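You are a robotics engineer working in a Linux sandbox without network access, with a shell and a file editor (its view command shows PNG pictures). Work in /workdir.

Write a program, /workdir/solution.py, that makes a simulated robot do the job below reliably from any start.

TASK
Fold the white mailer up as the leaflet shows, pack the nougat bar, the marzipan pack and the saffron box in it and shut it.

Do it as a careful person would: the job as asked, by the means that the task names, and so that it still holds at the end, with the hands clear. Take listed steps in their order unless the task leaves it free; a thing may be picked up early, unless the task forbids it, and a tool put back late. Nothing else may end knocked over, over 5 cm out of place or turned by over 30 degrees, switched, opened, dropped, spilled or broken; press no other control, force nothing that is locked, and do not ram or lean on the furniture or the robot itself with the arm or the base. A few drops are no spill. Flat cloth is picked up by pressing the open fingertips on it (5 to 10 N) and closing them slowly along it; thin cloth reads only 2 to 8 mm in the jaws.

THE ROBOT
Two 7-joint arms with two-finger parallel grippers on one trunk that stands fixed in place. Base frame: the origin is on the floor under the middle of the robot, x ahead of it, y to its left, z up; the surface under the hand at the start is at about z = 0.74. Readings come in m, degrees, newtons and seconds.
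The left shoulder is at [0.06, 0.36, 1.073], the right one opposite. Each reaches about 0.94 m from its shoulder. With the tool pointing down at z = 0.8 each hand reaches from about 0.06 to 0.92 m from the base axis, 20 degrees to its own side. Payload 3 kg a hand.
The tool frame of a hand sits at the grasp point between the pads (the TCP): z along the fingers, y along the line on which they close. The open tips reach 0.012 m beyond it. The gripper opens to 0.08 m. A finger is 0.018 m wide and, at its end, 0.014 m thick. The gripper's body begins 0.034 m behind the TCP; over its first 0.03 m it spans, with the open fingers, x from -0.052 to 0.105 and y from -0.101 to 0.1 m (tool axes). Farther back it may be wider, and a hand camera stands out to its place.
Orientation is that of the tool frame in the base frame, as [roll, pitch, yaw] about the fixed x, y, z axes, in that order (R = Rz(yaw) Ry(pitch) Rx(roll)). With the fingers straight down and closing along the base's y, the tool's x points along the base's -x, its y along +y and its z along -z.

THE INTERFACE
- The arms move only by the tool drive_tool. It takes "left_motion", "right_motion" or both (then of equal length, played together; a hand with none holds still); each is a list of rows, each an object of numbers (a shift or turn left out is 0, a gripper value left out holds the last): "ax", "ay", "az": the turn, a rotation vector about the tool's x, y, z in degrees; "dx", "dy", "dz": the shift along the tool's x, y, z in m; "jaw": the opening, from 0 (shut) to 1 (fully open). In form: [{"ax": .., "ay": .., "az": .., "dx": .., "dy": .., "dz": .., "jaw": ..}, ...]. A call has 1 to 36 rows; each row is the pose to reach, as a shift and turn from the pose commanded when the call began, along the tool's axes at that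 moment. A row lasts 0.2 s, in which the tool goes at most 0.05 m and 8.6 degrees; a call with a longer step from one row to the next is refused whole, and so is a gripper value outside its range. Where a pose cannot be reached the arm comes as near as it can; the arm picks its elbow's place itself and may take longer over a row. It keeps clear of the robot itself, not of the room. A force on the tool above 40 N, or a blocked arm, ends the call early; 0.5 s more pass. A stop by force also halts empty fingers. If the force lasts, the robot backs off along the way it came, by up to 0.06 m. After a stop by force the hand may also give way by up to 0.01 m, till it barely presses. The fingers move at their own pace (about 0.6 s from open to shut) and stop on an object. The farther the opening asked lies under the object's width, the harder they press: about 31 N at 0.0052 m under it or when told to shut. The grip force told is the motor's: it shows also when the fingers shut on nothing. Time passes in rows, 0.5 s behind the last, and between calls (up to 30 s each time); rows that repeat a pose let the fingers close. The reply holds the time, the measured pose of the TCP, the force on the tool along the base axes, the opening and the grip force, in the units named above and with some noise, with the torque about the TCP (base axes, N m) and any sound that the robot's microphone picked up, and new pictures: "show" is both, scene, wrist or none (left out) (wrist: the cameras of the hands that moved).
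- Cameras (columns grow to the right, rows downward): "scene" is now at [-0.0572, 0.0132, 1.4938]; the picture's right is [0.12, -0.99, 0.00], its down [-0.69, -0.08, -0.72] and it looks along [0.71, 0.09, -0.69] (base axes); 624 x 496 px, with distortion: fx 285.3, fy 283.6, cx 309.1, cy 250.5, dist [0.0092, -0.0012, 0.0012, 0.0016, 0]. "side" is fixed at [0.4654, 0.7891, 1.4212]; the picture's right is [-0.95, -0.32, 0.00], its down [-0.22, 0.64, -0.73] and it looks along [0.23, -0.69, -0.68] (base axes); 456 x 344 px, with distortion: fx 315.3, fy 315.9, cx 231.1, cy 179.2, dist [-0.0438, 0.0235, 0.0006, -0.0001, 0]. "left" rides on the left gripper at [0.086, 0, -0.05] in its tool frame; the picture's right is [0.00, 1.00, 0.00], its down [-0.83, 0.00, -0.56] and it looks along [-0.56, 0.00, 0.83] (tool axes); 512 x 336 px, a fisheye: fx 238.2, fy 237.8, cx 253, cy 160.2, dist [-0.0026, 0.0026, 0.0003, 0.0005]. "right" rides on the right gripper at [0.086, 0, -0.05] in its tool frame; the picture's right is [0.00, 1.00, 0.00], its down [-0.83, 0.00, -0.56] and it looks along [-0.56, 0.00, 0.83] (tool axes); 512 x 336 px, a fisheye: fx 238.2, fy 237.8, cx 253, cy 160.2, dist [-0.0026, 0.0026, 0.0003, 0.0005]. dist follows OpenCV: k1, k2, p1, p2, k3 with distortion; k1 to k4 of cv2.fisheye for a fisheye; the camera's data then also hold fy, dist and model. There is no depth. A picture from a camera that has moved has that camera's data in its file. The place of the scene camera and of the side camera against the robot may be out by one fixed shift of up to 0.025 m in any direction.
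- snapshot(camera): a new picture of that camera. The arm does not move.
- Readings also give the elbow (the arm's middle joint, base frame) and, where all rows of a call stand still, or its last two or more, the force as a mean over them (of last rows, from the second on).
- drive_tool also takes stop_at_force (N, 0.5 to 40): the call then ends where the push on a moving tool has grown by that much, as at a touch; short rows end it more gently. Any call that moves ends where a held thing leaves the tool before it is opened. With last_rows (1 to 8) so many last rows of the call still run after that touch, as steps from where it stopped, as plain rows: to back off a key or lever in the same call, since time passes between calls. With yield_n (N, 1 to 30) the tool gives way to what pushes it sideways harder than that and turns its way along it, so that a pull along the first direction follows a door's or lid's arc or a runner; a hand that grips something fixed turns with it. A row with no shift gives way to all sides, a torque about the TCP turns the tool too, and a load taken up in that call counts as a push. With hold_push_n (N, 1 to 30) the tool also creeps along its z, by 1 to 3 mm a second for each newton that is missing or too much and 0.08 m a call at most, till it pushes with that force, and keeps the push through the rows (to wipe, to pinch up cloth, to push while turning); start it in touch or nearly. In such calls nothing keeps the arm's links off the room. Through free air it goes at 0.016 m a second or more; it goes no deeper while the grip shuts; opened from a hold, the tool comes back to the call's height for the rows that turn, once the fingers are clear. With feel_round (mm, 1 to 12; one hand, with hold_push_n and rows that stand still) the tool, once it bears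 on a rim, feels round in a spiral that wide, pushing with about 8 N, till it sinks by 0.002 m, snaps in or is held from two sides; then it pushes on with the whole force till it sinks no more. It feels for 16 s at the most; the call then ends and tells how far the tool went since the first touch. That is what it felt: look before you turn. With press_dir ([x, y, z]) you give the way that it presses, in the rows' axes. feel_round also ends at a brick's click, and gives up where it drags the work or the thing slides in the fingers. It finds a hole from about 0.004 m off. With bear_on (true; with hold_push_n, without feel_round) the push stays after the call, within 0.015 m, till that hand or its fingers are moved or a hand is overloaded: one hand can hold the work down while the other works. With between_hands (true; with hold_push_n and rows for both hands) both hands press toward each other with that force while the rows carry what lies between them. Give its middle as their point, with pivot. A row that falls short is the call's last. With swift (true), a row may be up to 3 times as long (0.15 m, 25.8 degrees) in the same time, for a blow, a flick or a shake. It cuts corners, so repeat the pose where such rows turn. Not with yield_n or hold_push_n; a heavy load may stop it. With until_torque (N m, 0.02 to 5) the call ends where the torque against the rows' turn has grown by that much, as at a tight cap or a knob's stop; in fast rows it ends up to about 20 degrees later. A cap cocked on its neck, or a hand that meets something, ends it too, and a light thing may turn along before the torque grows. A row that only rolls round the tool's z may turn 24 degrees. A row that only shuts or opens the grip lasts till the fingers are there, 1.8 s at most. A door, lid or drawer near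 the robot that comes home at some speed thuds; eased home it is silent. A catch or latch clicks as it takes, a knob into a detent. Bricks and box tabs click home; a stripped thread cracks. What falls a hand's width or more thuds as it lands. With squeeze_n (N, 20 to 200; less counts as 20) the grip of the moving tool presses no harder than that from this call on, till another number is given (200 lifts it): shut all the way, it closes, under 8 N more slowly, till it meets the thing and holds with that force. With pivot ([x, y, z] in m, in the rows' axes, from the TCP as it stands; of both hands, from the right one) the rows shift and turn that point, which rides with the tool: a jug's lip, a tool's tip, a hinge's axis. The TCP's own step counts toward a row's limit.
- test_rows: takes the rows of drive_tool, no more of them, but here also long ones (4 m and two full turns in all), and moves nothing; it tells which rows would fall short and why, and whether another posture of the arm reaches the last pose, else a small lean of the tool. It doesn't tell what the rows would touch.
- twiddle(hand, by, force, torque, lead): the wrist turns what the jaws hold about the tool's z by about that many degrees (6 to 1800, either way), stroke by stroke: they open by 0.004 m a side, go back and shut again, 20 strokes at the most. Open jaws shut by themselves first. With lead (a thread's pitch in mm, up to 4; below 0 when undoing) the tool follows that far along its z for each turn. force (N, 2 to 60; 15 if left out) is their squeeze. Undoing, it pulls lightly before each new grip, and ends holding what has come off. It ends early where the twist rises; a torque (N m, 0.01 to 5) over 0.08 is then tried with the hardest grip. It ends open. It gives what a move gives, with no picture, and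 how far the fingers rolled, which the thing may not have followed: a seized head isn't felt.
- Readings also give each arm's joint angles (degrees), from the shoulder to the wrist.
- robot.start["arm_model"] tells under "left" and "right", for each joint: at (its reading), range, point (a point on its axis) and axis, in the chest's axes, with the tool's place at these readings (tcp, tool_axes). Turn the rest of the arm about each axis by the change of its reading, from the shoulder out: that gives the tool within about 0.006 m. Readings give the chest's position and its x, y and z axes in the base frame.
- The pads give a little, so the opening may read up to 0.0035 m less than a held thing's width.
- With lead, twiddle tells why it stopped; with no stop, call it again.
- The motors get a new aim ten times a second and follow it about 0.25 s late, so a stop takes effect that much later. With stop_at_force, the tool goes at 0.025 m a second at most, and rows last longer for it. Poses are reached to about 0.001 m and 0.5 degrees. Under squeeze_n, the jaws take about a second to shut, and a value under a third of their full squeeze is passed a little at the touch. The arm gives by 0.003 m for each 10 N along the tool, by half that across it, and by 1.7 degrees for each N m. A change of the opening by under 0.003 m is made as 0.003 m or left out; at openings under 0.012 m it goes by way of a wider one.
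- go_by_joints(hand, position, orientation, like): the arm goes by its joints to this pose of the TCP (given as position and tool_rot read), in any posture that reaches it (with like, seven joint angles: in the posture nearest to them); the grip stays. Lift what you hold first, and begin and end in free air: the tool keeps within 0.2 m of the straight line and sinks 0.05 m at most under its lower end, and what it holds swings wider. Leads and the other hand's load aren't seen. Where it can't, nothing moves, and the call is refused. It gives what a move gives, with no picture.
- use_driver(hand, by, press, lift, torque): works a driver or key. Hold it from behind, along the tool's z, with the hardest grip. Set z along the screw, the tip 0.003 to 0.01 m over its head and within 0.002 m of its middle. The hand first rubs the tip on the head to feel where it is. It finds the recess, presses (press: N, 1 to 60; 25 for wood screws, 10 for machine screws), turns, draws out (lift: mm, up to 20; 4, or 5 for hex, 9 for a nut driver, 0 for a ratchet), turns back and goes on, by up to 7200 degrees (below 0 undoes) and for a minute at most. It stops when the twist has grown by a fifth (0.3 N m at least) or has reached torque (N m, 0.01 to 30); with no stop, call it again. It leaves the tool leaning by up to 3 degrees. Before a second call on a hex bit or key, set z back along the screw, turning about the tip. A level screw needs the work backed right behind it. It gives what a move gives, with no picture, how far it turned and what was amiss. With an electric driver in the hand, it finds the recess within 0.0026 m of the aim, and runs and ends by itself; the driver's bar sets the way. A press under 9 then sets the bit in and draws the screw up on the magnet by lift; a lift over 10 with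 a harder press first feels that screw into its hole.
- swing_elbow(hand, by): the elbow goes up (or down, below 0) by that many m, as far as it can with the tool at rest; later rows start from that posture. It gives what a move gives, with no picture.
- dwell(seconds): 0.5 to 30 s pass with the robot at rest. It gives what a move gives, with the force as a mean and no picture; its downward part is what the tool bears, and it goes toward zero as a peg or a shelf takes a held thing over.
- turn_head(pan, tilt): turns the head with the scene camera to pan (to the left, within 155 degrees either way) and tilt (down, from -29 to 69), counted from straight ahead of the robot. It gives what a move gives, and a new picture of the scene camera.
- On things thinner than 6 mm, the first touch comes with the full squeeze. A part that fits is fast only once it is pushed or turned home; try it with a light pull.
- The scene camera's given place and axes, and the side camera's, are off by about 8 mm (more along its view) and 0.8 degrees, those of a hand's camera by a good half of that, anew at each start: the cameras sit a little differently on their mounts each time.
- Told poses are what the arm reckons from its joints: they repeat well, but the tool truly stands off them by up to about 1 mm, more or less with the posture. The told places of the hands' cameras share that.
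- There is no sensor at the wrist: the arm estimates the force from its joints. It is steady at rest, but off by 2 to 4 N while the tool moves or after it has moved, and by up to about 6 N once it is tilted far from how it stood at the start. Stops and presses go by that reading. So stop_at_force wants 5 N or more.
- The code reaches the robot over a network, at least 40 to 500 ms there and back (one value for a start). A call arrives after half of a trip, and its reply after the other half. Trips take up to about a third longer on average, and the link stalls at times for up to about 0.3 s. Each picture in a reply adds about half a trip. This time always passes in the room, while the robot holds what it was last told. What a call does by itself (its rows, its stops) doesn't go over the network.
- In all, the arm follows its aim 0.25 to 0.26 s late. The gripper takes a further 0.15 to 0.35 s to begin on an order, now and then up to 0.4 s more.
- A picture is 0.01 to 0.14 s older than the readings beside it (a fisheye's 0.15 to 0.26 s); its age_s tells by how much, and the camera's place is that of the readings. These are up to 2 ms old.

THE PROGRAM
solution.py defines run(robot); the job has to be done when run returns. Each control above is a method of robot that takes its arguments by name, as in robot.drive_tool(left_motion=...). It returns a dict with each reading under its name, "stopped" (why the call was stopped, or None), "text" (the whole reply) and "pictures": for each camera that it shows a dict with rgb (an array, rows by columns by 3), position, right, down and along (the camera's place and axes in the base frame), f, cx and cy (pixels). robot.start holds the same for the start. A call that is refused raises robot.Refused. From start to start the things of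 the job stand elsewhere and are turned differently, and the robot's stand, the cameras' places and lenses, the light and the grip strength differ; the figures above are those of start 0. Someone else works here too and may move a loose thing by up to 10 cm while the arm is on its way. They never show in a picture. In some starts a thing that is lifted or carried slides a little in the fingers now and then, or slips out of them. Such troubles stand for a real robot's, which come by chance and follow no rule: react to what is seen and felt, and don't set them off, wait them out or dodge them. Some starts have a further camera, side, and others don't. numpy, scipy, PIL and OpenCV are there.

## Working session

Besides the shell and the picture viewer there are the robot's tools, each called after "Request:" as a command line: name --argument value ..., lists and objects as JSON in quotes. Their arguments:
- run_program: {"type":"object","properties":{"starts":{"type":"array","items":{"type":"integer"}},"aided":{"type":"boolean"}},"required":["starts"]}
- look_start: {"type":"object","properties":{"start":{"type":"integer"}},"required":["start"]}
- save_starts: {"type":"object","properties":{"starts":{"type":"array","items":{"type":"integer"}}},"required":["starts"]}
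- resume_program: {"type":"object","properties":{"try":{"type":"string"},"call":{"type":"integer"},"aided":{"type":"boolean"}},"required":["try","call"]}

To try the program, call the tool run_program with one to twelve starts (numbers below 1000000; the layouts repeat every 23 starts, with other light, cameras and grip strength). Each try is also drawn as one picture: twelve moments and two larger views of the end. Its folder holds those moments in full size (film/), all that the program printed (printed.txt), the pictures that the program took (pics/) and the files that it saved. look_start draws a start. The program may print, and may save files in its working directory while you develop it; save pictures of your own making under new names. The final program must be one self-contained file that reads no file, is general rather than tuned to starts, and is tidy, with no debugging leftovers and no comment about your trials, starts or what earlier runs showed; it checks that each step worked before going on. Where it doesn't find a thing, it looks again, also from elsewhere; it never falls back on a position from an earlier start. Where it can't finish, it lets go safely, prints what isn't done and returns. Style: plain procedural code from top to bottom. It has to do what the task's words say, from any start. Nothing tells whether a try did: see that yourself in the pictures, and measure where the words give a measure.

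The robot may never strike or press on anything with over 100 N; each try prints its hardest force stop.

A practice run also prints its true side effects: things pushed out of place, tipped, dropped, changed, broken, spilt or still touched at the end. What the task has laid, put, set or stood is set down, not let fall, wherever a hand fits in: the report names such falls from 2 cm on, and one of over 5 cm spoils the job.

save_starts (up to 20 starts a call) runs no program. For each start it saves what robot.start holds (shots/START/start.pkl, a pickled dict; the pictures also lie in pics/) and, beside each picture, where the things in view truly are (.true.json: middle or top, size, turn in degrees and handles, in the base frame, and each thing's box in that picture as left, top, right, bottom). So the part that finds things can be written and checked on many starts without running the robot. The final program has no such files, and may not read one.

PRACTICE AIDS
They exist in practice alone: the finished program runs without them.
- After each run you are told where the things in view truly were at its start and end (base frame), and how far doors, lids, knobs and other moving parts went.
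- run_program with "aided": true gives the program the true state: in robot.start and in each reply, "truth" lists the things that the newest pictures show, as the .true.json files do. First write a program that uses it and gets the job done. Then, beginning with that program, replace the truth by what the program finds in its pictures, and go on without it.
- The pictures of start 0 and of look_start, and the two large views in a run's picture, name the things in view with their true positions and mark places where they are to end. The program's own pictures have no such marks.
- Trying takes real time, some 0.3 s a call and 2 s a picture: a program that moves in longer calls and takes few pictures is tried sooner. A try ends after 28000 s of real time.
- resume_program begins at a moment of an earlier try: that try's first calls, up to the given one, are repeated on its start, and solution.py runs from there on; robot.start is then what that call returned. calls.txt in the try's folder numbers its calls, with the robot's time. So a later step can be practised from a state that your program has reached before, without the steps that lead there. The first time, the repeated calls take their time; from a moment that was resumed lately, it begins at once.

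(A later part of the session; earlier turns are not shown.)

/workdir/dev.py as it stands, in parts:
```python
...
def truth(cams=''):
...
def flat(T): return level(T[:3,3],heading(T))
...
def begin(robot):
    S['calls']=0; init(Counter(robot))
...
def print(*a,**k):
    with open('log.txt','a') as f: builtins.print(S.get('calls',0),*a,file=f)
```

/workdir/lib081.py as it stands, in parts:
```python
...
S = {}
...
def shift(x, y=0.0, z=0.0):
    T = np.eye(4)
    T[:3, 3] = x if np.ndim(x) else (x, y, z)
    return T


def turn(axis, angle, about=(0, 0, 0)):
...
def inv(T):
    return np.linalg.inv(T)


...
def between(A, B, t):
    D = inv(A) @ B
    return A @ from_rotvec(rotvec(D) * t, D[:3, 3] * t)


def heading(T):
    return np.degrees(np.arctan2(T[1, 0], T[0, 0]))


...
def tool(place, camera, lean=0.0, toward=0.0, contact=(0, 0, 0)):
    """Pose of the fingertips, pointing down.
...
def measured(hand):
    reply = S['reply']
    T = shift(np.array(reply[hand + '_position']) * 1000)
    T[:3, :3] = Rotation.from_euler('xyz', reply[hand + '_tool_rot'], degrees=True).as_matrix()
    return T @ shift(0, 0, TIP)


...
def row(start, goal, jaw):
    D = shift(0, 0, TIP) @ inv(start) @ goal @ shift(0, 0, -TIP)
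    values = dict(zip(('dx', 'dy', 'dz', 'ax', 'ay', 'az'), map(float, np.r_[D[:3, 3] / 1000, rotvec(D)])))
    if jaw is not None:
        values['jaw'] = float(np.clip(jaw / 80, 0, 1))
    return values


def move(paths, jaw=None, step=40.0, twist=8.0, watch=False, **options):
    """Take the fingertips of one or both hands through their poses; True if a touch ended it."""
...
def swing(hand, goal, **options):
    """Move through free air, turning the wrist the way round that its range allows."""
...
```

```bash
cd /workdir; for s in 25 4; do echo "== $s"; head -22 runs/082_start$s/log.txt | cut -c1-200; done; echo == 18; cut -c1-200 runs/082_start18/log.txt | head -44
```

```text
== 25
22 scooped l[-161  170  257] F[ 1 -1  0] w0 r[ 40 -71  89] F[-1 -1 -2] w3 box [ 0 11 35] [-28   0   0] | FW=10 BW=22
22 [ 40.6 -98.1   1.5]
30 folded l[ 79 326 257] F[0 0 1] w0 r[ 39 -61  43] F[-1  0  3] w3 box [ 0 -1  0] [0 0 0] | FW=85 BW=9
38 154 l[ 44 165   6] F[2 4 6] w0 r[41  7 27] F[ 1 -8  3] w35 box [ 1 20  1] [-1  0  0] | FW=138 lFE=-5 rFE=-5
41 157 l[ 44 164   6] F[2 3 6] w0 r[41  8 25] F[ 1 -7  5] w35 box [ 1 21  0] [0 0 0] | FW=139 lFE=-6 rFE=-6
44 160 l[ 44 164   6] F[2 3 6] w0 r[41  9 24] F[ 1 -8  8] w35 box [ 1 22  0] [0 0 0] | FW=141 lFE=-9 rFE=-9
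47 163 l[ 44 164   6] F[2 3 6] w0 r[41 10 23] F[ 0 -9 10] w35 box [ 1 22  0] [0 0 1] | FW=143 lFE=-13 rFE=-13
50 166 l[ 44 164   6] F[2 3 5] w0 r[41 11 22] F[  1 -10  14] w35 box [ 1 22  0] [0 0 1] | FW=145 lFE=-17 rFE=-17
54 pressed l[ 41 162 106] F[ 0 -2  1] w0 r[ 40 -42  90] F[1 0 0] w34 box [ 1 22  5] [-5  0  0] | FW=84 BW=5 lFE=-4 rFE=-4
64 taken l[ 42 140 106] F[-1 -2  0] w0 r[ 68 -60  43] F[2 1 1] w3 box [0 0 0] [0 0 0] | FW=85 BW=5 rFE=-4
80 back l[-197  225  141] F[0 0 1] w0 r[ 67 -56  43] F[2 0 2] w3 box [1 0 0] [0 0 0] | FW=90 BW=52 lFE=-4 rFE=-5
95 ears l[-381    0  253] F[3 0 0] w0 r[ 67 -57  43] F[0 1 6] w3 box [0 0 0] [0 0 0] | FW=90 BW=51 lFE=78 lBE=62 rFE=-5
100 prebent l[-385  124  273] F[ 2 -1  1] w0 r[ 67 -56  44] F[-1  0  6] w3 box [-1  0  1] [0 1 0] | FW=90 BW=50 lFE=77 lBE=62 lO=13 rFE=-5
104 slid l[-207  442  273] F[ 2 -1  1] w0 r[ 67 -56  44] F[ 0 -1  6] w3 box [-1  1  1] [0 0 0] | FW=90 BW=50 lFE=77 lBE=62 lO=14 rFE=-5
112 pinched l[ 46 181 173] F[ 0 -3  1] w3 r[ 68 -56  44] F[1 1 6] w3 box [0 1 1] [0 0 0] | FW=90 BW=73 L=-26 lFE=77 rFE=-5
113 [ 43.7 272.7   1.7]
117 free l[ 46 181 173] F[ 0 -3  1] w3 r[ 81 -57  89] F[ 1  1 -1] w30 box [0 1 1] [0 0 0] | FW=84 BW=73 L=-27 rFE=-5
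122 90 l[ 46 181 173] F[ 1 -3  1] w3 r[-107   -5  119] F[-1  0 -2] w0 box [ 1 -1  1] [1 0 0] | FW=79 BW=71 L=-27 lFE=89 lBE=88 lO=86 lT=7 lI=7
125 stood l[ 46  81 217] F[1 0 2] w3 r[-107   -5  120] F[-1  0  0] w0 box [ 2 -3  2] [1 0 0] | FW=79 BW=92 L=-16 TF=3 lFE=89 lBE=89 lO=88 lT=5 lI=4
130 down l[ 46  81 217] F[ 0 -1  2] w3 r[-88  -4  31] F[ 2 -1  1] w50 box [ 2 -5  1] [1 0 0] | FW=80 BW=91 L=-16 TF=3 lFE=89 lBE=89 lO=88 lT=72 lI=77
134 squeeze l[ 46  81 217] F[1 0 2] w3 r[-95  -5  30] F[2 0 0] w10 box [-1 -6  2] [1 1 0] | FW=81 BW=91 L=-15 TF=3 lFE=90 lBE=90 lO=90 lT=67 lI=111
135 []
== 4
22 scooped l[-160  171  255] F[ 0  2 -2] w0 r[ 40 -71  90] F[-1  2  0] w3 box [ 2 11 35] [-28   0   0] | FW=10 BW=22
22 [ 37.8 -99.1   1.5]
30 folded l[-114  291  255] F[ 1  1 -2] w0 r[ 37 -60  45] F[-1  2  1] w3 box [0 0 0] [0 0 0] | FW=85 BW=10
38 154 l[ 42 166   5] F[0 4 3] w0 r[40  7 27] F[ 0 -5  3] w35 box [ 1 22  0] [0 0 1] | FW=137 lFE=-3 rFE=-3
41 157 l[ 42 166   5] F[0 4 3] w0 r[41  8 26] F[-1 -6  6] w35 box [ 1 22  0] [0 0 1] | FW=138 lFE=-5 rFE=-5
44 160 l[ 42 165   5] F[0 4 3] w0 r[41 10 25] F[-2 -7  8] w36 box [ 1 22  0] [0 0 1] | FW=140 lFE=-8 rFE=-8
47 163 l[ 42 165   5] F[0 4 3] w0 r[41 11 24] F[-2 -8 12] w36 box [ 1 22  0] [0 0 1] | FW=142 lFE=-12 rFE=-12
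50 166 l[ 42 165   5] F[1 4 3] w0 r[41 12 23] F[-2 -8 15] w36 box [ 1 22  0] [0 0 1] | FW=145 lFE=-18 rFE=-18
54 pressed l[ 41 163 106] F[1 0 0] w0 r[ 40 -41  90] F[0 0 0] w34 box [ 1 22  5] [-5  0  1] | FW=85 BW=5 lFE=-5 rFE=-5
64 taken l[ 42 140 106] F[1 0 0] w0 r[ 67 -61  44] F[-1  0  1] w3 box [ 0 -1  0] [0 0 0] | FW=85 BW=5 rFE=-5
80 back l[-197  223  144] F[ 0  2 -3] w0 r[ 68 -57  44] F[ 0 -1  4] w3 box [ 0 -1  0] [0 0 0] | FW=90 BW=55 lFE=-5 rFE=-5
95 ears l[-379   -1  255] F[ 0  0 -1] w0 r[ 68 -57  43] F[-1  0  4] w3 box [ 1 -1  0] [0 0 0] | FW=90 BW=53 lFE=78 lBE=63 rFE=-5
100 prebent l[-384  122  276] F[ 0  0 -1] w0 r[ 69 -57  45] F[-1 -2  9] w3 box [-2 -1  4] [0 2 0] | FW=90 BW=51 lFE=77 lBE=62 lO=12 rFE=-5 rO=2
104 slid l[-208  441  276] F[0 0 0] w0 r[ 69 -57  45] F[-1 -2  6] w3 box [-2 -1  4] [0 2 0] | FW=90 BW=51 lFE=77 lBE=62 rFE=-5 rO=2
112 pinched l[ 46 181 173] F[1 2 0] w3 r[ 68 -57  45] F[-1  0  6] w3 box [-2  0  3] [0 2 0] | FW=90 BW=73 L=-28 lFE=77 rFE=-5 rO=2
113 [ 42.  273.2   0.6]
117 free l[ 46 181 173] F[ 1  1 -1] w3 r[ 81 -57  90] F[-1  0  0] w30 box [-2  0  2] [ 0  1 -1] | FW=85 BW=73 L=-28 rFE=-5
122 90 l[ 46 181 173] F[ 1  2 -2] w3 r[-107   -6  118] F[-1  0  0] w0 box [5 2 0] [0 0 0] | FW=80 BW=74 L=-28 lFE=88 lBE=87 lO=84 lT=8 lI=7
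125 stood l[ 47  81 216] F[1 2 0] w3 r[-108   -5  118] F[-1  0  0] w0 box [ 6 -3  1] [1 0 0] | FW=80 BW=92 L=-15 TF=2 lFE=88 lBE=89 lO=86 lT=5 lI=4
130 down l[ 46  81 216] F[-1  2  0] w3 r[-89  -6  29] F[0 2 1] w50 box [ 5 -5  0] [0 0 0] | FW=81 BW=91 L=-14 TF=2 lFE=89 lBE=89 lO=88 lT=74 lI=78
134 squeeze l[ 45  81 216] F[-4  3  0] w3 r[-94  -6  30] F[3 0 2] w12 box [-1 -6  2] [0 1 0] | FW=82 BW=91 L=-14 TF=3 lFE=90 lBE=90 lO=90 lT=70 lI=106
137 rock l[ 46  81 215] F[-2  2 -1] w3 r[-95  -5  30] F[2 0 2] w9 box [ 0 -6  2] [0 1 0] | FW=82 BW=91 L=-14 TF=3 lFE=90 lBE=90 lO=90 lT=68 lI=112
== 18
22 scooped l[-160  169  250] F[ 1  2 -1] w0 r[ 40 -71  89] F[-1 -5 -3] w3 box [ 0  9 36] [-28   0   0] | FW=10 BW=22
22 [ 39.2 -96.3   1.5]
30 folded l[-77 411 250] F[-1  0  0] w0 r[ 38 -60  42] F[ 0 -3  5] w3 box [-1 -1  0] [0 0 0] | FW=85 BW=9
38 154 l[ 43 166   6] F[ 0 10 14] w0 r[42  3 27] F[  0 -19   6] w37 box [2 8 0] [0 0 1] | FW=145 lFE=-18 rFE=-18
41 157 l[ 43 166   6] F[ 0 10 13] w0 r[43  5 26] F[  0 -17   9] w36 box [2 8 0] [0 0 1] | FW=147 lFE=-25 rFE=-25
44 160 l[ 43 166   6] F[ 0 11 13] w0 r[42  6 24] F[ -1 -18  12] w37 box [2 8 0] [0 0 1] | FW=149 lFE=-30 rFE=-30
47 163 l[ 43 166   6] F[ 0 11 13] w0 r[42  7 23] F[ -1 -18  14] w37 box [2 8 0] [0 0 1] | FW=152 lFE=-40 rFE=-40
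51 pressed l[ 40 160 100] F[ 0  1 -1] w0 r[ 40 -41  90] F[-2 -2 -1] w34 box [1 5 4] [-4  0  0] | FW=90 BW=4 lFE=-18 rFE=-18
61 taken l[ 40 155 100] F[ 0  1 -1] w0 r[ 68 -60  43] F[0 0 0] w3 box [0 0 0] [0 0 0] | FW=85 BW=5 rFE=-18
77 back l[-198  222  137] F[ 0 -1 -1] w0 r[ 68 -57  43] F[-2 -5  8] w3 box [-1 -1  0] [0 0 0] | FW=90 BW=54 lFE=-18 rFE=-18
92 ears l[-380   -1  249] F[1 1 0] w0 r[ 68 -57  43] F[ 1 -1  2] w3 box [ 0 -1  0] [0 0 0] | FW=90 BW=52 lFE=81 lBE=64 rFE=-18
97 prebent l[-384  122  270] F[-2  1 -1] w0 r[ 68 -57  44] F[ 0 -4  6] w3 box [-2  0  3] [0 2 0] | FW=90 BW=51 lFE=80 lBE=64 lO=17 rFE=-18 rO=2
101 slid l[-207  441  270] F[0 1 0] w0 r[ 68 -56  44] F[-1 -2  6] w3 box [-2  0  3] [0 2 0] | FW=90 BW=50 lFE=80 lBE=63 rFE=-18 rO=2
109 pinched l[ 44 180 168] F[ 1  1 -2] w3 r[ 68 -56  44] F[-2 -2  5] w3 box [-2  0  2] [0 1 0] | FW=90 BW=73 L=-29 lFE=80 rFE=-18
110 [ 42.5 267.5   1.8]
114 free l[ 44 180 167] F[ 0  1 -2] w3 r[ 80 -57  89] F[ 1  0 -2] w30 box [-2  1  1] [ 0  1 -1] | FW=89 BW=72 L=-29 rFE=-18
119 90 l[ 45 180 168] F[ 1  1 -1] w3 r[-108   -5  118] F[-3  0 -2] w0 box [2 2 0] [0 0 0] | FW=84 BW=73 L=-28 lFE=89 lBE=88 lO=85 lT=8 lI=7
122 stood l[ 45  80 211] F[1 2 0] w3 r[-108   -5  118] F[-2 -1 -2] w0 box [ 3 -3  1] [1 0 0] | FW=84 BW=92 L=-16 TF=2 lFE=89 lBE=89 lO=87 lT=5 lI=4
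127 down l[ 44  79 211] F[0 2 0] w3 r[-88  -5  30] F[ 0 -1  1] w50 box [ 2 -5  1] [1 0 0] | FW=85 BW=91 L=-14 TF=2 lFE=90 lBE=90 lO=89 lT=93 lI=55
131 squeeze l[ 44  79 210] F[-3  2 -1] w3 r[-95  -5  30] F[2 0 3] w19 box [-6 -6  3] [0 2 0] | FW=85 BW=91 L=-14 TF=3 lFE=89 lBE=90 lO=89 lT=83 lI=84
134 rock l[ 44  79 210] F[-2  1 -2] w3 r[-96  -5  30] F[-1  0  2] w12 box [-3 -6  2] [0 1 0] | FW=85 BW=91 L=-14 TF=2 lFE=90 lBE=90 lO=90 lT=70 lI=106
138 squeeze l[ 45  79 211] F[-2  1 -2] w3 r[-95  -5  29] F[-1 -1  2] w9 box [-1 -6  2] [0 1 0] | FW=85 BW=91 L=-14 TF=2 lFE=90 lBE=90 lO=90 lT=70 lI=110
139 ['heard: click, click']
141 press l[ 44  79 210] F[-3  1 -5] w3 r[-94  -4  25] F[-2 -4 21] w10 box [ 1 -5  0] [0 0 0] | FW=88 BW=91 L=-13 TF=2 lFE=90 lBE=90 lO=90 lT=81 lI=100
151 (-50, 10) l[ 42 166 164] F[-3 -1  0] w3 r[-94  -5  25] F[-1  0  4] w9 box [ 0 -2  0] [0 0 0] | L=-48 TF=8 lI=99
154 (-105, 58) l[ 42 190  62] F[-2  3  3] w3 r[-94  -5  25] F[-2 -1  3] w9 box [ 1 -3  0] [0 0 0] | L=-102 TF=56 lI=99
157 (-112, 108) l[ 43 162  61] F[-1  4  0] w3 r[-94  -6  25] F[-1 -2  5] w9 box [ 0 -3  0] [0 0 0] | L=-109 TF=107 lI=99
160 (-55, 55) l[ 42 149 164] F[ 1  2 -2] w3 r[-95  -5  25] F[-1 -3  4] w9 box [ 0 -2  0] [0 0 0] | L=-54 TF=56 lI=99
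166 flap l[-190  362  269] F[1 1 1] w30 r[-95  -5  25] F[-1  0  5] w9 box [ 0 -2  0] [0 0 0] | L=-54 TF=55 lI=98 rFE=-18
177 corner l[275 102 269] F[ 0 -1  0] w30 r[-62 -58  45] F[-2  2 -2] w3 box [0 1 0] [0 0 0] | L=-54 lT=82 rFE=-18
183 back ear l[67 43 42] F[-2 -3  0] w0 r[-61 -57  45] F[ 0  3 -1] w3 box [0 2 0] [0 0 0] | L=-55 lT=82 rBE=172
187 front ear l[ 67 -43  42] F[ 0  2 -1] w0 r[-62 -58  45] F[ 0 -1 -2] w3 box [1 0 0] [ 0  0 -1] | lT=82 rFE=172
190 ears l[260 -10 130] F[ 0  1 -1] w0 r[-62 -58  45] F[-1  1 -4] w3 box [0 1 0] [0 0 0] | lT=82
197 90 l[107  -5 119] F[3 0 0] w0 r[-62 -58  45] F[-2  1  0] w3 box [0 1 0] [0 0 0] | lT=82 rT=6 rI=5
202 down l[88 -5 30] F[0 0 2] w50 r[-61 -58  45] F[0 1 0] w3 box [1 1 0] [0 0 0] | lT=82 rI=45
206 squeeze l[93 -5 30] F[-4 -1  2] w20 r[-60 -57  45] F[2 1 1] w3 box [2 0 0] [0 0 0] | lT=82 rI=75
209 rock l[95 -5 31] F[1 1 3] w10 r[-63 -58  45] F[-2  1  2] w3 box [-1  0  0] [0 0 0] | lT=82 rT=78 rI=102
210 ['heard: click, click']
212 press l[95 -6 24] F[ 5  3 22] w10 r[-63 -58  45] F[-4  1  1] w3 box [-1  0  0] [0 0 0] | lT=82
238 out l[-241  -10  260] F[-1  2 -1] w31 r[-29   2 139] F[ 0 -2  0] w58 box [0 0 0] [0 0 0] | L=-56 TF=55 lT=82
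238 [-28.1   1.   12. ] 180.0
249 out l[-241  -10  260] F[-1 -1  0] w31 r[ 26   2 140] F[ 1 -1 -2] w50 box [0 0 0] [0 0 0] | L=-56 TF=55 lT=82
249 [25.9  2.  11. ] 180.0
260 out l[-241  -10  260] F[-1  1  0] w31 r[ -1   5 149] F[ 1 -2 -2] w53 box [0 0 0] [0 0 0] | L=-56 TF=55 lT=82
```

```bash
cd /workdir
cat > t.py <<'E'
def run(robot):
    begin(robot); S['box']=flat(S['tfloor']); h='right'
    move({'left':tool((450,420,1050),150)})
    def stroke(tag,lean,z,d,yaw,w=80,cam=180):
        B=S['box']=flat(truth('scene')[0]); az=cam-heading(B)
        P=lambda z,D=np.eye(4): D@B@tool((0,0,z),az,lean,az+180)
        swing(h,P(60),jaw={h:w}); move({h:P(14)}); move({h:P(z)},step=3)
        D=shift(d[0],d[1],0)@turn(Z,yaw,B[:3,3]); f=S['reply'][h+'_ft_force']; zz=measured(h)[2,3]-740
        move({h:[P(z,between(np.eye(4),inv(B)@D@B,1)*0+B@between(np.eye(4),inv(B)@D@B,t)@inv(B)) for t in (.25,.5,.75,1)]},step=4,twist=3)
        move({h:shift(0,0,60)@S[h]}); N=flat(truth('scene right')[0])
        print(tag,'z %.1f'%zz,f,'asked',d,yaw,'got',N[:2,3]-B[:2,3],'%.1f'%(heading(N)-heading(B)))
    stroke('flat',0,1,(0,-30),0); stroke('flat',0,-2,(0,30),0); stroke('flat',0,1,(0,0),25); stroke('flat',0,-2,(0,0),-25)
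    stroke('lean',15,3,(0,-30),0); stroke('lean',15,0,(0,30),0); stroke('lean',15,3,(-30,0),0); stroke('lean',15,2,(30,0),25)
E
./mk
```

```text
(no output)
```

Request:
run_program --starts '[25,18]' --aided true

```text
start 25: the program crashed; ended at 36 s after 35 calls; force stops 0; side effects: none; picture: runs/083_start25/film.png
truly, at the start (base frame, m): white mailer middle [0.589, 0.194, 0.741], turned -89.0 degrees; nougat bar middle [0.673, -0.262, 0.754], turned -85.0 degrees; white mailer inside top [0.593, 0.194, 0.743], turned -89.0 degrees; marzipan pack middle [0.588, -0.269, 0.755], turned -85.0 degrees; saffron box middle [0.503, -0.277, 0.754], turned -85.0 degrees; white mailer front wall middle [0.5, 0.192, 0.741], turned to 0.0 degrees (shut 90.0, open 0.0); white mailer left front ear middle [0.498, 0.313, 0.741], turned to -0.0 degrees (shut 90.0, open 0.0); white mailer left outer wall middle [0.587, 0.326, 0.741], turned to -0.0 degrees (shut 90.0, open 0.0); white mailer left wall top middle [0.586, 0.363, 0.741], turned to 0.0 degrees (shut 90.0, open 0.0); white mailer back wall middle [0.68, 0.196, 0.741], turned to -0.0 degrees (shut 90.0, open 0.0); white mailer right front ear middle [0.503, 0.072, 0.741], turned to -0.0 degrees (shut 90.0, open 0.0); white mailer left back ear middle [0.676, 0.316, 0.741], turned to 0.0 degrees (shut 90.0, open 0.0); white mailer right outer wall middle [0.592, 0.062, 0.741], turned to -0.0 degrees (shut 90.0, open 0.0); white mailer left inner wall middle [0.585, 0.399, 0.741], turned to 0.0 degrees (shut 90.0, open 0.0); white mailer right back ear middle [0.681, 0.076, 0.741], turned to 0.0 degrees (shut 90.0, open 0.0); white mailer right wall top middle [0.593, 0.026, 0.741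], turned to 0.0 degrees (shut 90.0, open 0.0)
truly, at the end (base frame, m): white mailer middle [0.589, 0.201, 0.742], turned -88.0 degrees; nougat bar middle [0.673, -0.262, 0.754], turned -85.0 degrees; white mailer inside top [0.593, 0.201, 0.743], turned -88.0 degrees; marzipan pack middle [0.588, -0.269, 0.755], turned -85.0 degrees; saffron box middle [0.503, -0.277, 0.754], turned -85.0 degrees; white mailer back wall middle [0.679, 0.203, 0.741], turned to 0.0 degrees (shut 90.0, open 0.0); white mailer front wall middle [0.499, 0.198, 0.742], turned to 0.0 degrees (shut 90.0, open 0.0); white mailer right outer wall middle [0.593, 0.069, 0.742], turned to 0.0 degrees (shut 90.0, open 0.0); white mailer left outer wall middle [0.586, 0.333, 0.742], turned to 0.0 degrees (shut 90.0, open 0.0); white mailer right back ear middle [0.681, 0.083, 0.742], turned to 0.0 degrees (shut 90.0, open 0.0); white mailer left back ear middle [0.674, 0.323, 0.742], turned to 0.0 degrees (shut 90.0, open 0.0); white mailer right front ear middle [0.504, 0.078, 0.742], turned to 0.0 degrees (shut 90.0, open 0.0); white mailer left front ear middle [0.497, 0.318, 0.742], turned to 0.0 degrees (shut 90.0, open 0.0); white mailer right wall top middle [0.594, 0.032, 0.742], turned to 0.0 degrees (shut 90.0, open 0.0); white mailer left wall top middle [0.585, 0.37, 0.742], turned to 0.0 degrees (shut 90.0, open 0.0); white mailer lid middle [0.768, 0.206, 0.742], turned to 0.0 degrees (shut 90.0, open 0.0)
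truly, parts that move: white mailer front wall turns from 90 (shut) to 0 (open) degrees: 0 at the start, 0 to 0 on the way, 0 at the end; white mailer left front ear turns from 90 (shut) to 0 (open) degrees: -0 at the start, -0 to -0 on the way, 0 at the end; white mailer left outer wall turns from 90 (shut) to 0 (open) degrees: -0 at the start, -0 to -0 on the way, 0 at the end; white mailer left wall top turns from 90 (shut) to 0 (open) degrees: 0 at the start, 0 to 0 on the way, 0 at the end; white mailer back wall turns from 90 (shut) to 0 (open) degrees: -0 at the start, -0 to -0 on the way, 0 at the end; white mailer right front ear turns from 90 (shut) to 0 (open) degrees: -0 at the start, -0 to -0 on the way, 0 at the end; white mailer left back ear turns from 90 (shut) to 0 (open) degrees: 0 at the start, 0 to 0 on the way, 0 at the end; white mailer right outer wall turns from 90 (shut) to 0 (open) degrees: -0 at the start, -0 to -0 on the way, 0 at the end
Traceback (most recent call last):
  File "solution.py", line 714, in run
    stroke('lean',15,3,(0,-30),0); stroke('lean',15,0,(0,30),0); stroke('lean',15,3,(-30,0),0); stroke('lean',15,2,(30,0),25)
    ~~~~~~^^^^^^^^^^^^^^^^^^^^^^^
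  File "solution.py", line 708, in stroke
    swing(h,P(60),jaw={h:w}); move({h:P(14)}); move({h:P(z)},step=3)
    ~~~~~^^^^^^^^^^^^^^^^^^^
  File "solution.py", line 196, in swing
    move({hand: path}, **options)
    ~~~~^^^^^^^^^^^^^^^^^^^^^^^^^
  File "solution.py", line 173, in move
    raise Trouble(short[0] if short else stop)
<run_path>.Trouble: right hand out of reach, approached as far as the arm can: row 4 (row 4: the arm is stretched; short by 0.001 m and 4.0 degrees)

start 18: the program crashed; ended at 7 s after 3 calls; force stops 0; side effects: none; picture: runs/083_start18/film.png
truly, at the start (base frame, m): white mailer middle [0.581, 0.266, 0.741], turned -57.0 degrees; nougat bar middle [0.676, -0.208, 0.754], turned -78.0 degrees; white mailer inside top [0.584, 0.268, 0.743], turned -57.0 degrees; marzipan pack middle [0.593, -0.225, 0.755], turned -78.0 degrees; saffron box middle [0.51, -0.243, 0.754], turned -78.0 degrees; white mailer front wall middle [0.506, 0.218, 0.741], turned to 0.0 degrees (shut 90.0, open 0.0); white mailer back wall middle [0.657, 0.315, 0.741], turned to -0.0 degrees (shut 90.0, open 0.0); white mailer right outer wall middle [0.652, 0.155, 0.741], turned to -0.0 degrees (shut 90.0, open 0.0); white mailer right front ear middle [0.571, 0.117, 0.741], turned to -0.0 degrees (shut 90.0, open 0.0); goods tray middle [0.593, -0.225, 0.746], turned -78.0 degrees; white mailer left outer wall middle [0.51, 0.377, 0.741], turned to -0.0 degrees (shut 90.0, open 0.0); white mailer right back ear middle [0.72, 0.213, 0.741], turned to 0.0 degrees (shut 90.0, open 0.0); white mailer left front ear middle [0.442, 0.319, 0.741], turned to -0.0 degrees (shut 90.0, open 0.0); white mailer right wall top middle [0.672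, 0.124, 0.741], turned to 0.0 degrees (shut 90.0, open 0.0); white mailer left back ear middle [0.591, 0.415, 0.741], turned to 0.0 degrees (shut 90.0, open 0.0); white mailer left wall top middle [0.49, 0.408, 0.741], turned to 0.0 degrees (shut 90.0, open 0.0)
truly, at the end (base frame, m): white mailer middle [0.581, 0.266, 0.741], turned -57.0 degrees; nougat bar middle [0.676, -0.208, 0.754], turned -78.0 degrees; white mailer inside top [0.584, 0.268, 0.743], turned -57.0 degrees; marzipan pack middle [0.593, -0.225, 0.755], turned -78.0 degrees; saffron box middle [0.51, -0.243, 0.754], turned -78.0 degrees; white mailer front wall middle [0.506, 0.218, 0.741], turned to 0.0 degrees (shut 90.0, open 0.0); white mailer back wall middle [0.657, 0.315, 0.741], turned to -0.0 degrees (shut 90.0, open 0.0); white mailer right outer wall middle [0.652, 0.155, 0.741], turned to -0.0 degrees (shut 90.0, open 0.0); white mailer right front ear middle [0.571, 0.117, 0.741], turned to -0.0 degrees (shut 90.0, open 0.0); white mailer left outer wall middle [0.51, 0.377, 0.741], turned to -0.0 degrees (shut 90.0, open 0.0); white mailer right back ear middle [0.72, 0.213, 0.741], turned to 0.0 degrees (shut 90.0, open 0.0); white mailer left front ear middle [0.442, 0.319, 0.741], turned to -0.0 degrees (shut 90.0, open 0.0); white mailer right wall top middle [0.672, 0.124, 0.741], turned to 0.0 degrees (shut 90.0, open 0.0); white mailer left back ear middle [0.591, 0.415, 0.741], turned to 0.0 degrees (shut 90.0, open 0.0); white mailer left wall top middle [0.49, 0.408, 0.741], turned to 0.0 degrees (shut 90.0, open 0.0); white mailer lid middle [0.731, 0.362, 0.741], turned to -0.0 degrees (shut 90.0, open 0.0)
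truly, parts that move: white mailer front wall turns from 90 (shut) to 0 (open) degrees: 0 at the start, 0 to 0 on the way, 0 at the end; white mailer back wall turns from 90 (shut) to 0 (open) degrees: -0 at the start, -0 to -0 on the way, -0 at the end; white mailer right outer wall turns from 90 (shut) to 0 (open) degrees: -0 at the start, -0 to -0 on the way, -0 at the end; white mailer right front ear turns from 90 (shut) to 0 (open) degrees: -0 at the start, -0 to -0 on the way, -0 at the end; white mailer left outer wall turns from 90 (shut) to 0 (open) degrees: -0 at the start, -0 to -0 on the way, -0 at the end; white mailer right back ear turns from 90 (shut) to 0 (open) degrees: 0 at the start, 0 to 0 on the way, 0 at the end; white mailer left front ear turns from 90 (shut) to 0 (open) degrees: -0 at the start, -0 to -0 on the way, -0 at the end; white mailer right wall top turns from 90 (shut) to 0 (open) degrees: 0 at the start, 0 to 0 on the way, 0 at the end
Traceback (most recent call last):
  File "solution.py", line 713, in run
    stroke('flat',0,1,(0,-30),0); stroke('flat',0,-2,(0,30),0); stroke('flat',0,1,(0,0),25); stroke('flat',0,-2,(0,0),-25)
    ~~~~~~^^^^^^^^^^^^^^^^^^^^^^
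  File "solution.py", line 708, in stroke
    swing(h,P(60),jaw={h:w}); move({h:P(14)}); move({h:P(z)},step=3)
    ~~~~~^^^^^^^^^^^^^^^^^^^
  File "solution.py", line 196, in swing
    move({hand: path}, **options)
    ~~~~^^^^^^^^^^^^^^^^^^^^^^^^^
  File "solution.py", line 173, in move
    raise Trouble(short[0] if short else stop)
<run_path>.Trouble: right hand out of reach, approached as far as the arm can: row 15 (row 15: the arm is stretched; short by 0.013 m and 0.0 degrees)
```

```bash
cd /workdir && cat runs/083*/log.txt
```

```text
9 flat z 3.1 [-0.1, -0.8, 4.0] asked (0, -30) 0 got [  0.4 -12.1] 0.8
17 flat z 3.2 [-0.1, -1.4, 7.8] asked (0, 30) 0 got [ 0.8 17.4] -0.5
25 flat z 3.3 [0.8, -0.3, 3.8] asked (0, 0) 25 got [1.3 0. ] 2.5
33 flat z 3.2 [-1.9, -3.6, 8.9] asked (0, 0) -25 got [-2.6  1.4] -2.4
```

```bash
cd /workdir
cat > t.py <<'E'
def run(robot):
    import time
    begin(robot)
    for goal in ((600,300,800),(600,100,800),(250,300,950),(150,0,900),(450,240,1000)):
        t=time.time(); P=[tool((560,-100,950),180),tool(goal,200),tool((500,-200,900),100)]
        r=robot.test_rows(right_motion=[row(S['right'],T,40) for T in P])
        print(time.time()-t,{k:v for k,v in r.items() if k not in('pictures',)})
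E
./mk
```

```text
(no output)
```

Request:
run_program --starts '[2]'

```text
start 2: the program ran to its end; ended at 0 s after 5 calls; force stops 0; side effects: none; picture: runs/084_start2/film.png
truly, at the start (base frame, m): white mailer middle [0.589, 0.194, 0.741], turned -89.0 degrees; nougat bar middle [0.673, -0.262, 0.754], turned -85.0 degrees; white mailer inside top [0.593, 0.194, 0.743], turned -89.0 degrees; marzipan pack middle [0.588, -0.269, 0.755], turned -85.0 degrees; saffron box middle [0.503, -0.277, 0.754], turned -85.0 degrees; goods tray middle [0.588, -0.269, 0.746], turned -85.0 degrees; white mailer front wall middle [0.5, 0.192, 0.741], turned to 0.0 degrees (shut 90.0, open 0.0); white mailer right outer wall middle [0.592, 0.062, 0.741], turned to -0.0 degrees (shut 90.0, open 0.0); white mailer right front ear middle [0.503, 0.072, 0.741], turned to -0.0 degrees (shut 90.0, open 0.0); white mailer back wall middle [0.68, 0.196, 0.741], turned to -0.0 degrees (shut 90.0, open 0.0); white mailer right wall top middle [0.593, 0.026, 0.741], turned to 0.0 degrees (shut 90.0, open 0.0); white mailer right back ear middle [0.681, 0.076, 0.741], turned to 0.0 degrees (shut 90.0, open 0.0); white mailer left outer wall middle [0.587, 0.326, 0.741], turned to -0.0 degrees (shut 90.0, open 0.0); white mailer left front ear middle [0.498, 0.313, 0.741], turned to -0.0 degrees (shut 90.0, open 0.0); white mailer right inner wall middle [0.594, -0.011, 0.741], turned to 0.0 degrees (shut 90.0, open 0.0); white mailer left back ear middle [0.676, 0.316, 0.741], turned to 0.0 degrees (shut 90.0, open 0.0)
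truly, at the end (base frame, m): white mailer middle [0.589, 0.194, 0.741], turned -89.0 degrees; nougat bar middle [0.673, -0.262, 0.754], turned -85.0 degrees; white mailer inside top [0.593, 0.194, 0.743], turned -89.0 degrees; marzipan pack middle [0.588, -0.269, 0.755], turned -85.0 degrees; saffron box middle [0.503, -0.277, 0.754], turned -85.0 degrees; goods tray middle [0.588, -0.269, 0.746], turned -85.0 degrees; white mailer front wall middle [0.5, 0.192, 0.741], turned to 0.0 degrees (shut 90.0, open 0.0); white mailer right outer wall middle [0.592, 0.062, 0.741], turned to -0.0 degrees (shut 90.0, open 0.0); white mailer right front ear middle [0.503, 0.072, 0.741], turned to -0.0 degrees (shut 90.0, open 0.0); white mailer back wall middle [0.68, 0.196, 0.741], turned to -0.0 degrees (shut 90.0, open 0.0); white mailer right wall top middle [0.593, 0.026, 0.741], turned to 0.0 degrees (shut 90.0, open 0.0); white mailer right back ear middle [0.681, 0.076, 0.741], turned to 0.0 degrees (shut 90.0, open 0.0); white mailer left outer wall middle [0.587, 0.326, 0.741], turned to -0.0 degrees (shut 90.0, open 0.0); white mailer left front ear middle [0.498, 0.313, 0.741], turned to -0.0 degrees (shut 90.0, open 0.0); white mailer right inner wall middle [0.594, -0.011, 0.741], turned to 0.0 degrees (shut 90.0, open 0.0); white mailer left back ear middle [0.676, 0.316, 0.741], turned to 0.0 degrees (shut 90.0, open 0.0)
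truly, parts that move: white mailer front wall turns from 90 (shut) to 0 (open) degrees: 0 at the start, 0 to 0 on the way, 0 at the end; white mailer right outer wall turns from 90 (shut) to 0 (open) degrees: -0 at the start, -0 to -0 on the way, -0 at the end; white mailer right front ear turns from 90 (shut) to 0 (open) degrees: -0 at the start, -0 to -0 on the way, -0 at the end; white mailer back wall turns from 90 (shut) to 0 (open) degrees: -0 at the start, -0 to -0 on the way, -0 at the end; white mailer right wall top turns from 90 (shut) to 0 (open) degrees: 0 at the start, 0 to 0 on the way, 0 at the end; white mailer right back ear turns from 90 (shut) to 0 (open) degrees: 0 at the start, 0 to 0 on the way, 0 at the end; white mailer left outer wall turns from 90 (shut) to 0 (open) degrees: -0 at the start, -0 to -0 on the way, -0 at the end; white mailer left front ear turns from 90 (shut) to 0 (open) degrees: -0 at the start, -0 to -0 on the way, -0 at the end
```

```bash
cd /workdir && cut -c1-1500 runs/084*/log.txt; cat runs/084*/calls.txt
```

```text
0 0.3791818618774414 {'stopped': None, 'text': 'right hand would fall short: row 2, 3 (row 2: the arm would meet the other arm; short by 0.311 m and 14.0 degrees; another posture of the arm reaches the last pose)', 'right hand would fall short': 'row 2, 3 (row 2: the arm would meet the other arm; short by 0.311 m and 14.0 degrees; another posture of the arm reaches the last pose)'}
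0 0.30468225479125977 {'stopped': None, 'text': 'right hand would fall short: row 2, 3 (row 2: the arm would meet the other arm; short by 0.111 m and 9.0 degrees; another posture of the arm reaches the last pose)', 'right hand would fall short': 'row 2, 3 (row 2: the arm would meet the other arm; short by 0.111 m and 9.0 degrees; another posture of the arm reaches the last pose)'}
0 0.460496187210083 {'stopped': None, 'text': 'right hand would fall short: row 2, 3 (row 2: the arm would meet the other arm; short by 0.341 m and 14.0 degrees; another posture of the arm reaches the last pose)', 'right hand would fall short': 'row 2, 3 (row 2: the arm would meet the other arm; short by 0.341 m and 14.0 degrees; another posture of the arm reaches the last pose)'}
0 0.09865498542785645 {'stopped': None, 'text': 'every row is in reach', 'every row is in reach': ''}
0 0.41101622581481934 {'stopped': None, 'text': 'right hand would fall short: row 2, 3 (row 2: the arm would meet the other arm; short by 0.211 m and 12.0 degrees; another posture of the arm reaches the last pose)', 'right hand would fall short': 'row 2, 3 (row 2: the arm would meet the other arm; short by 0.211 m and 12.0 degrees; another posture of the arm reaches the last pose)'}
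1 0.1 s test_rows
2 0.1 s test_rows
3 0.2 s test_rows
4 0.2 s test_rows
5 0.2 s test_rows
```

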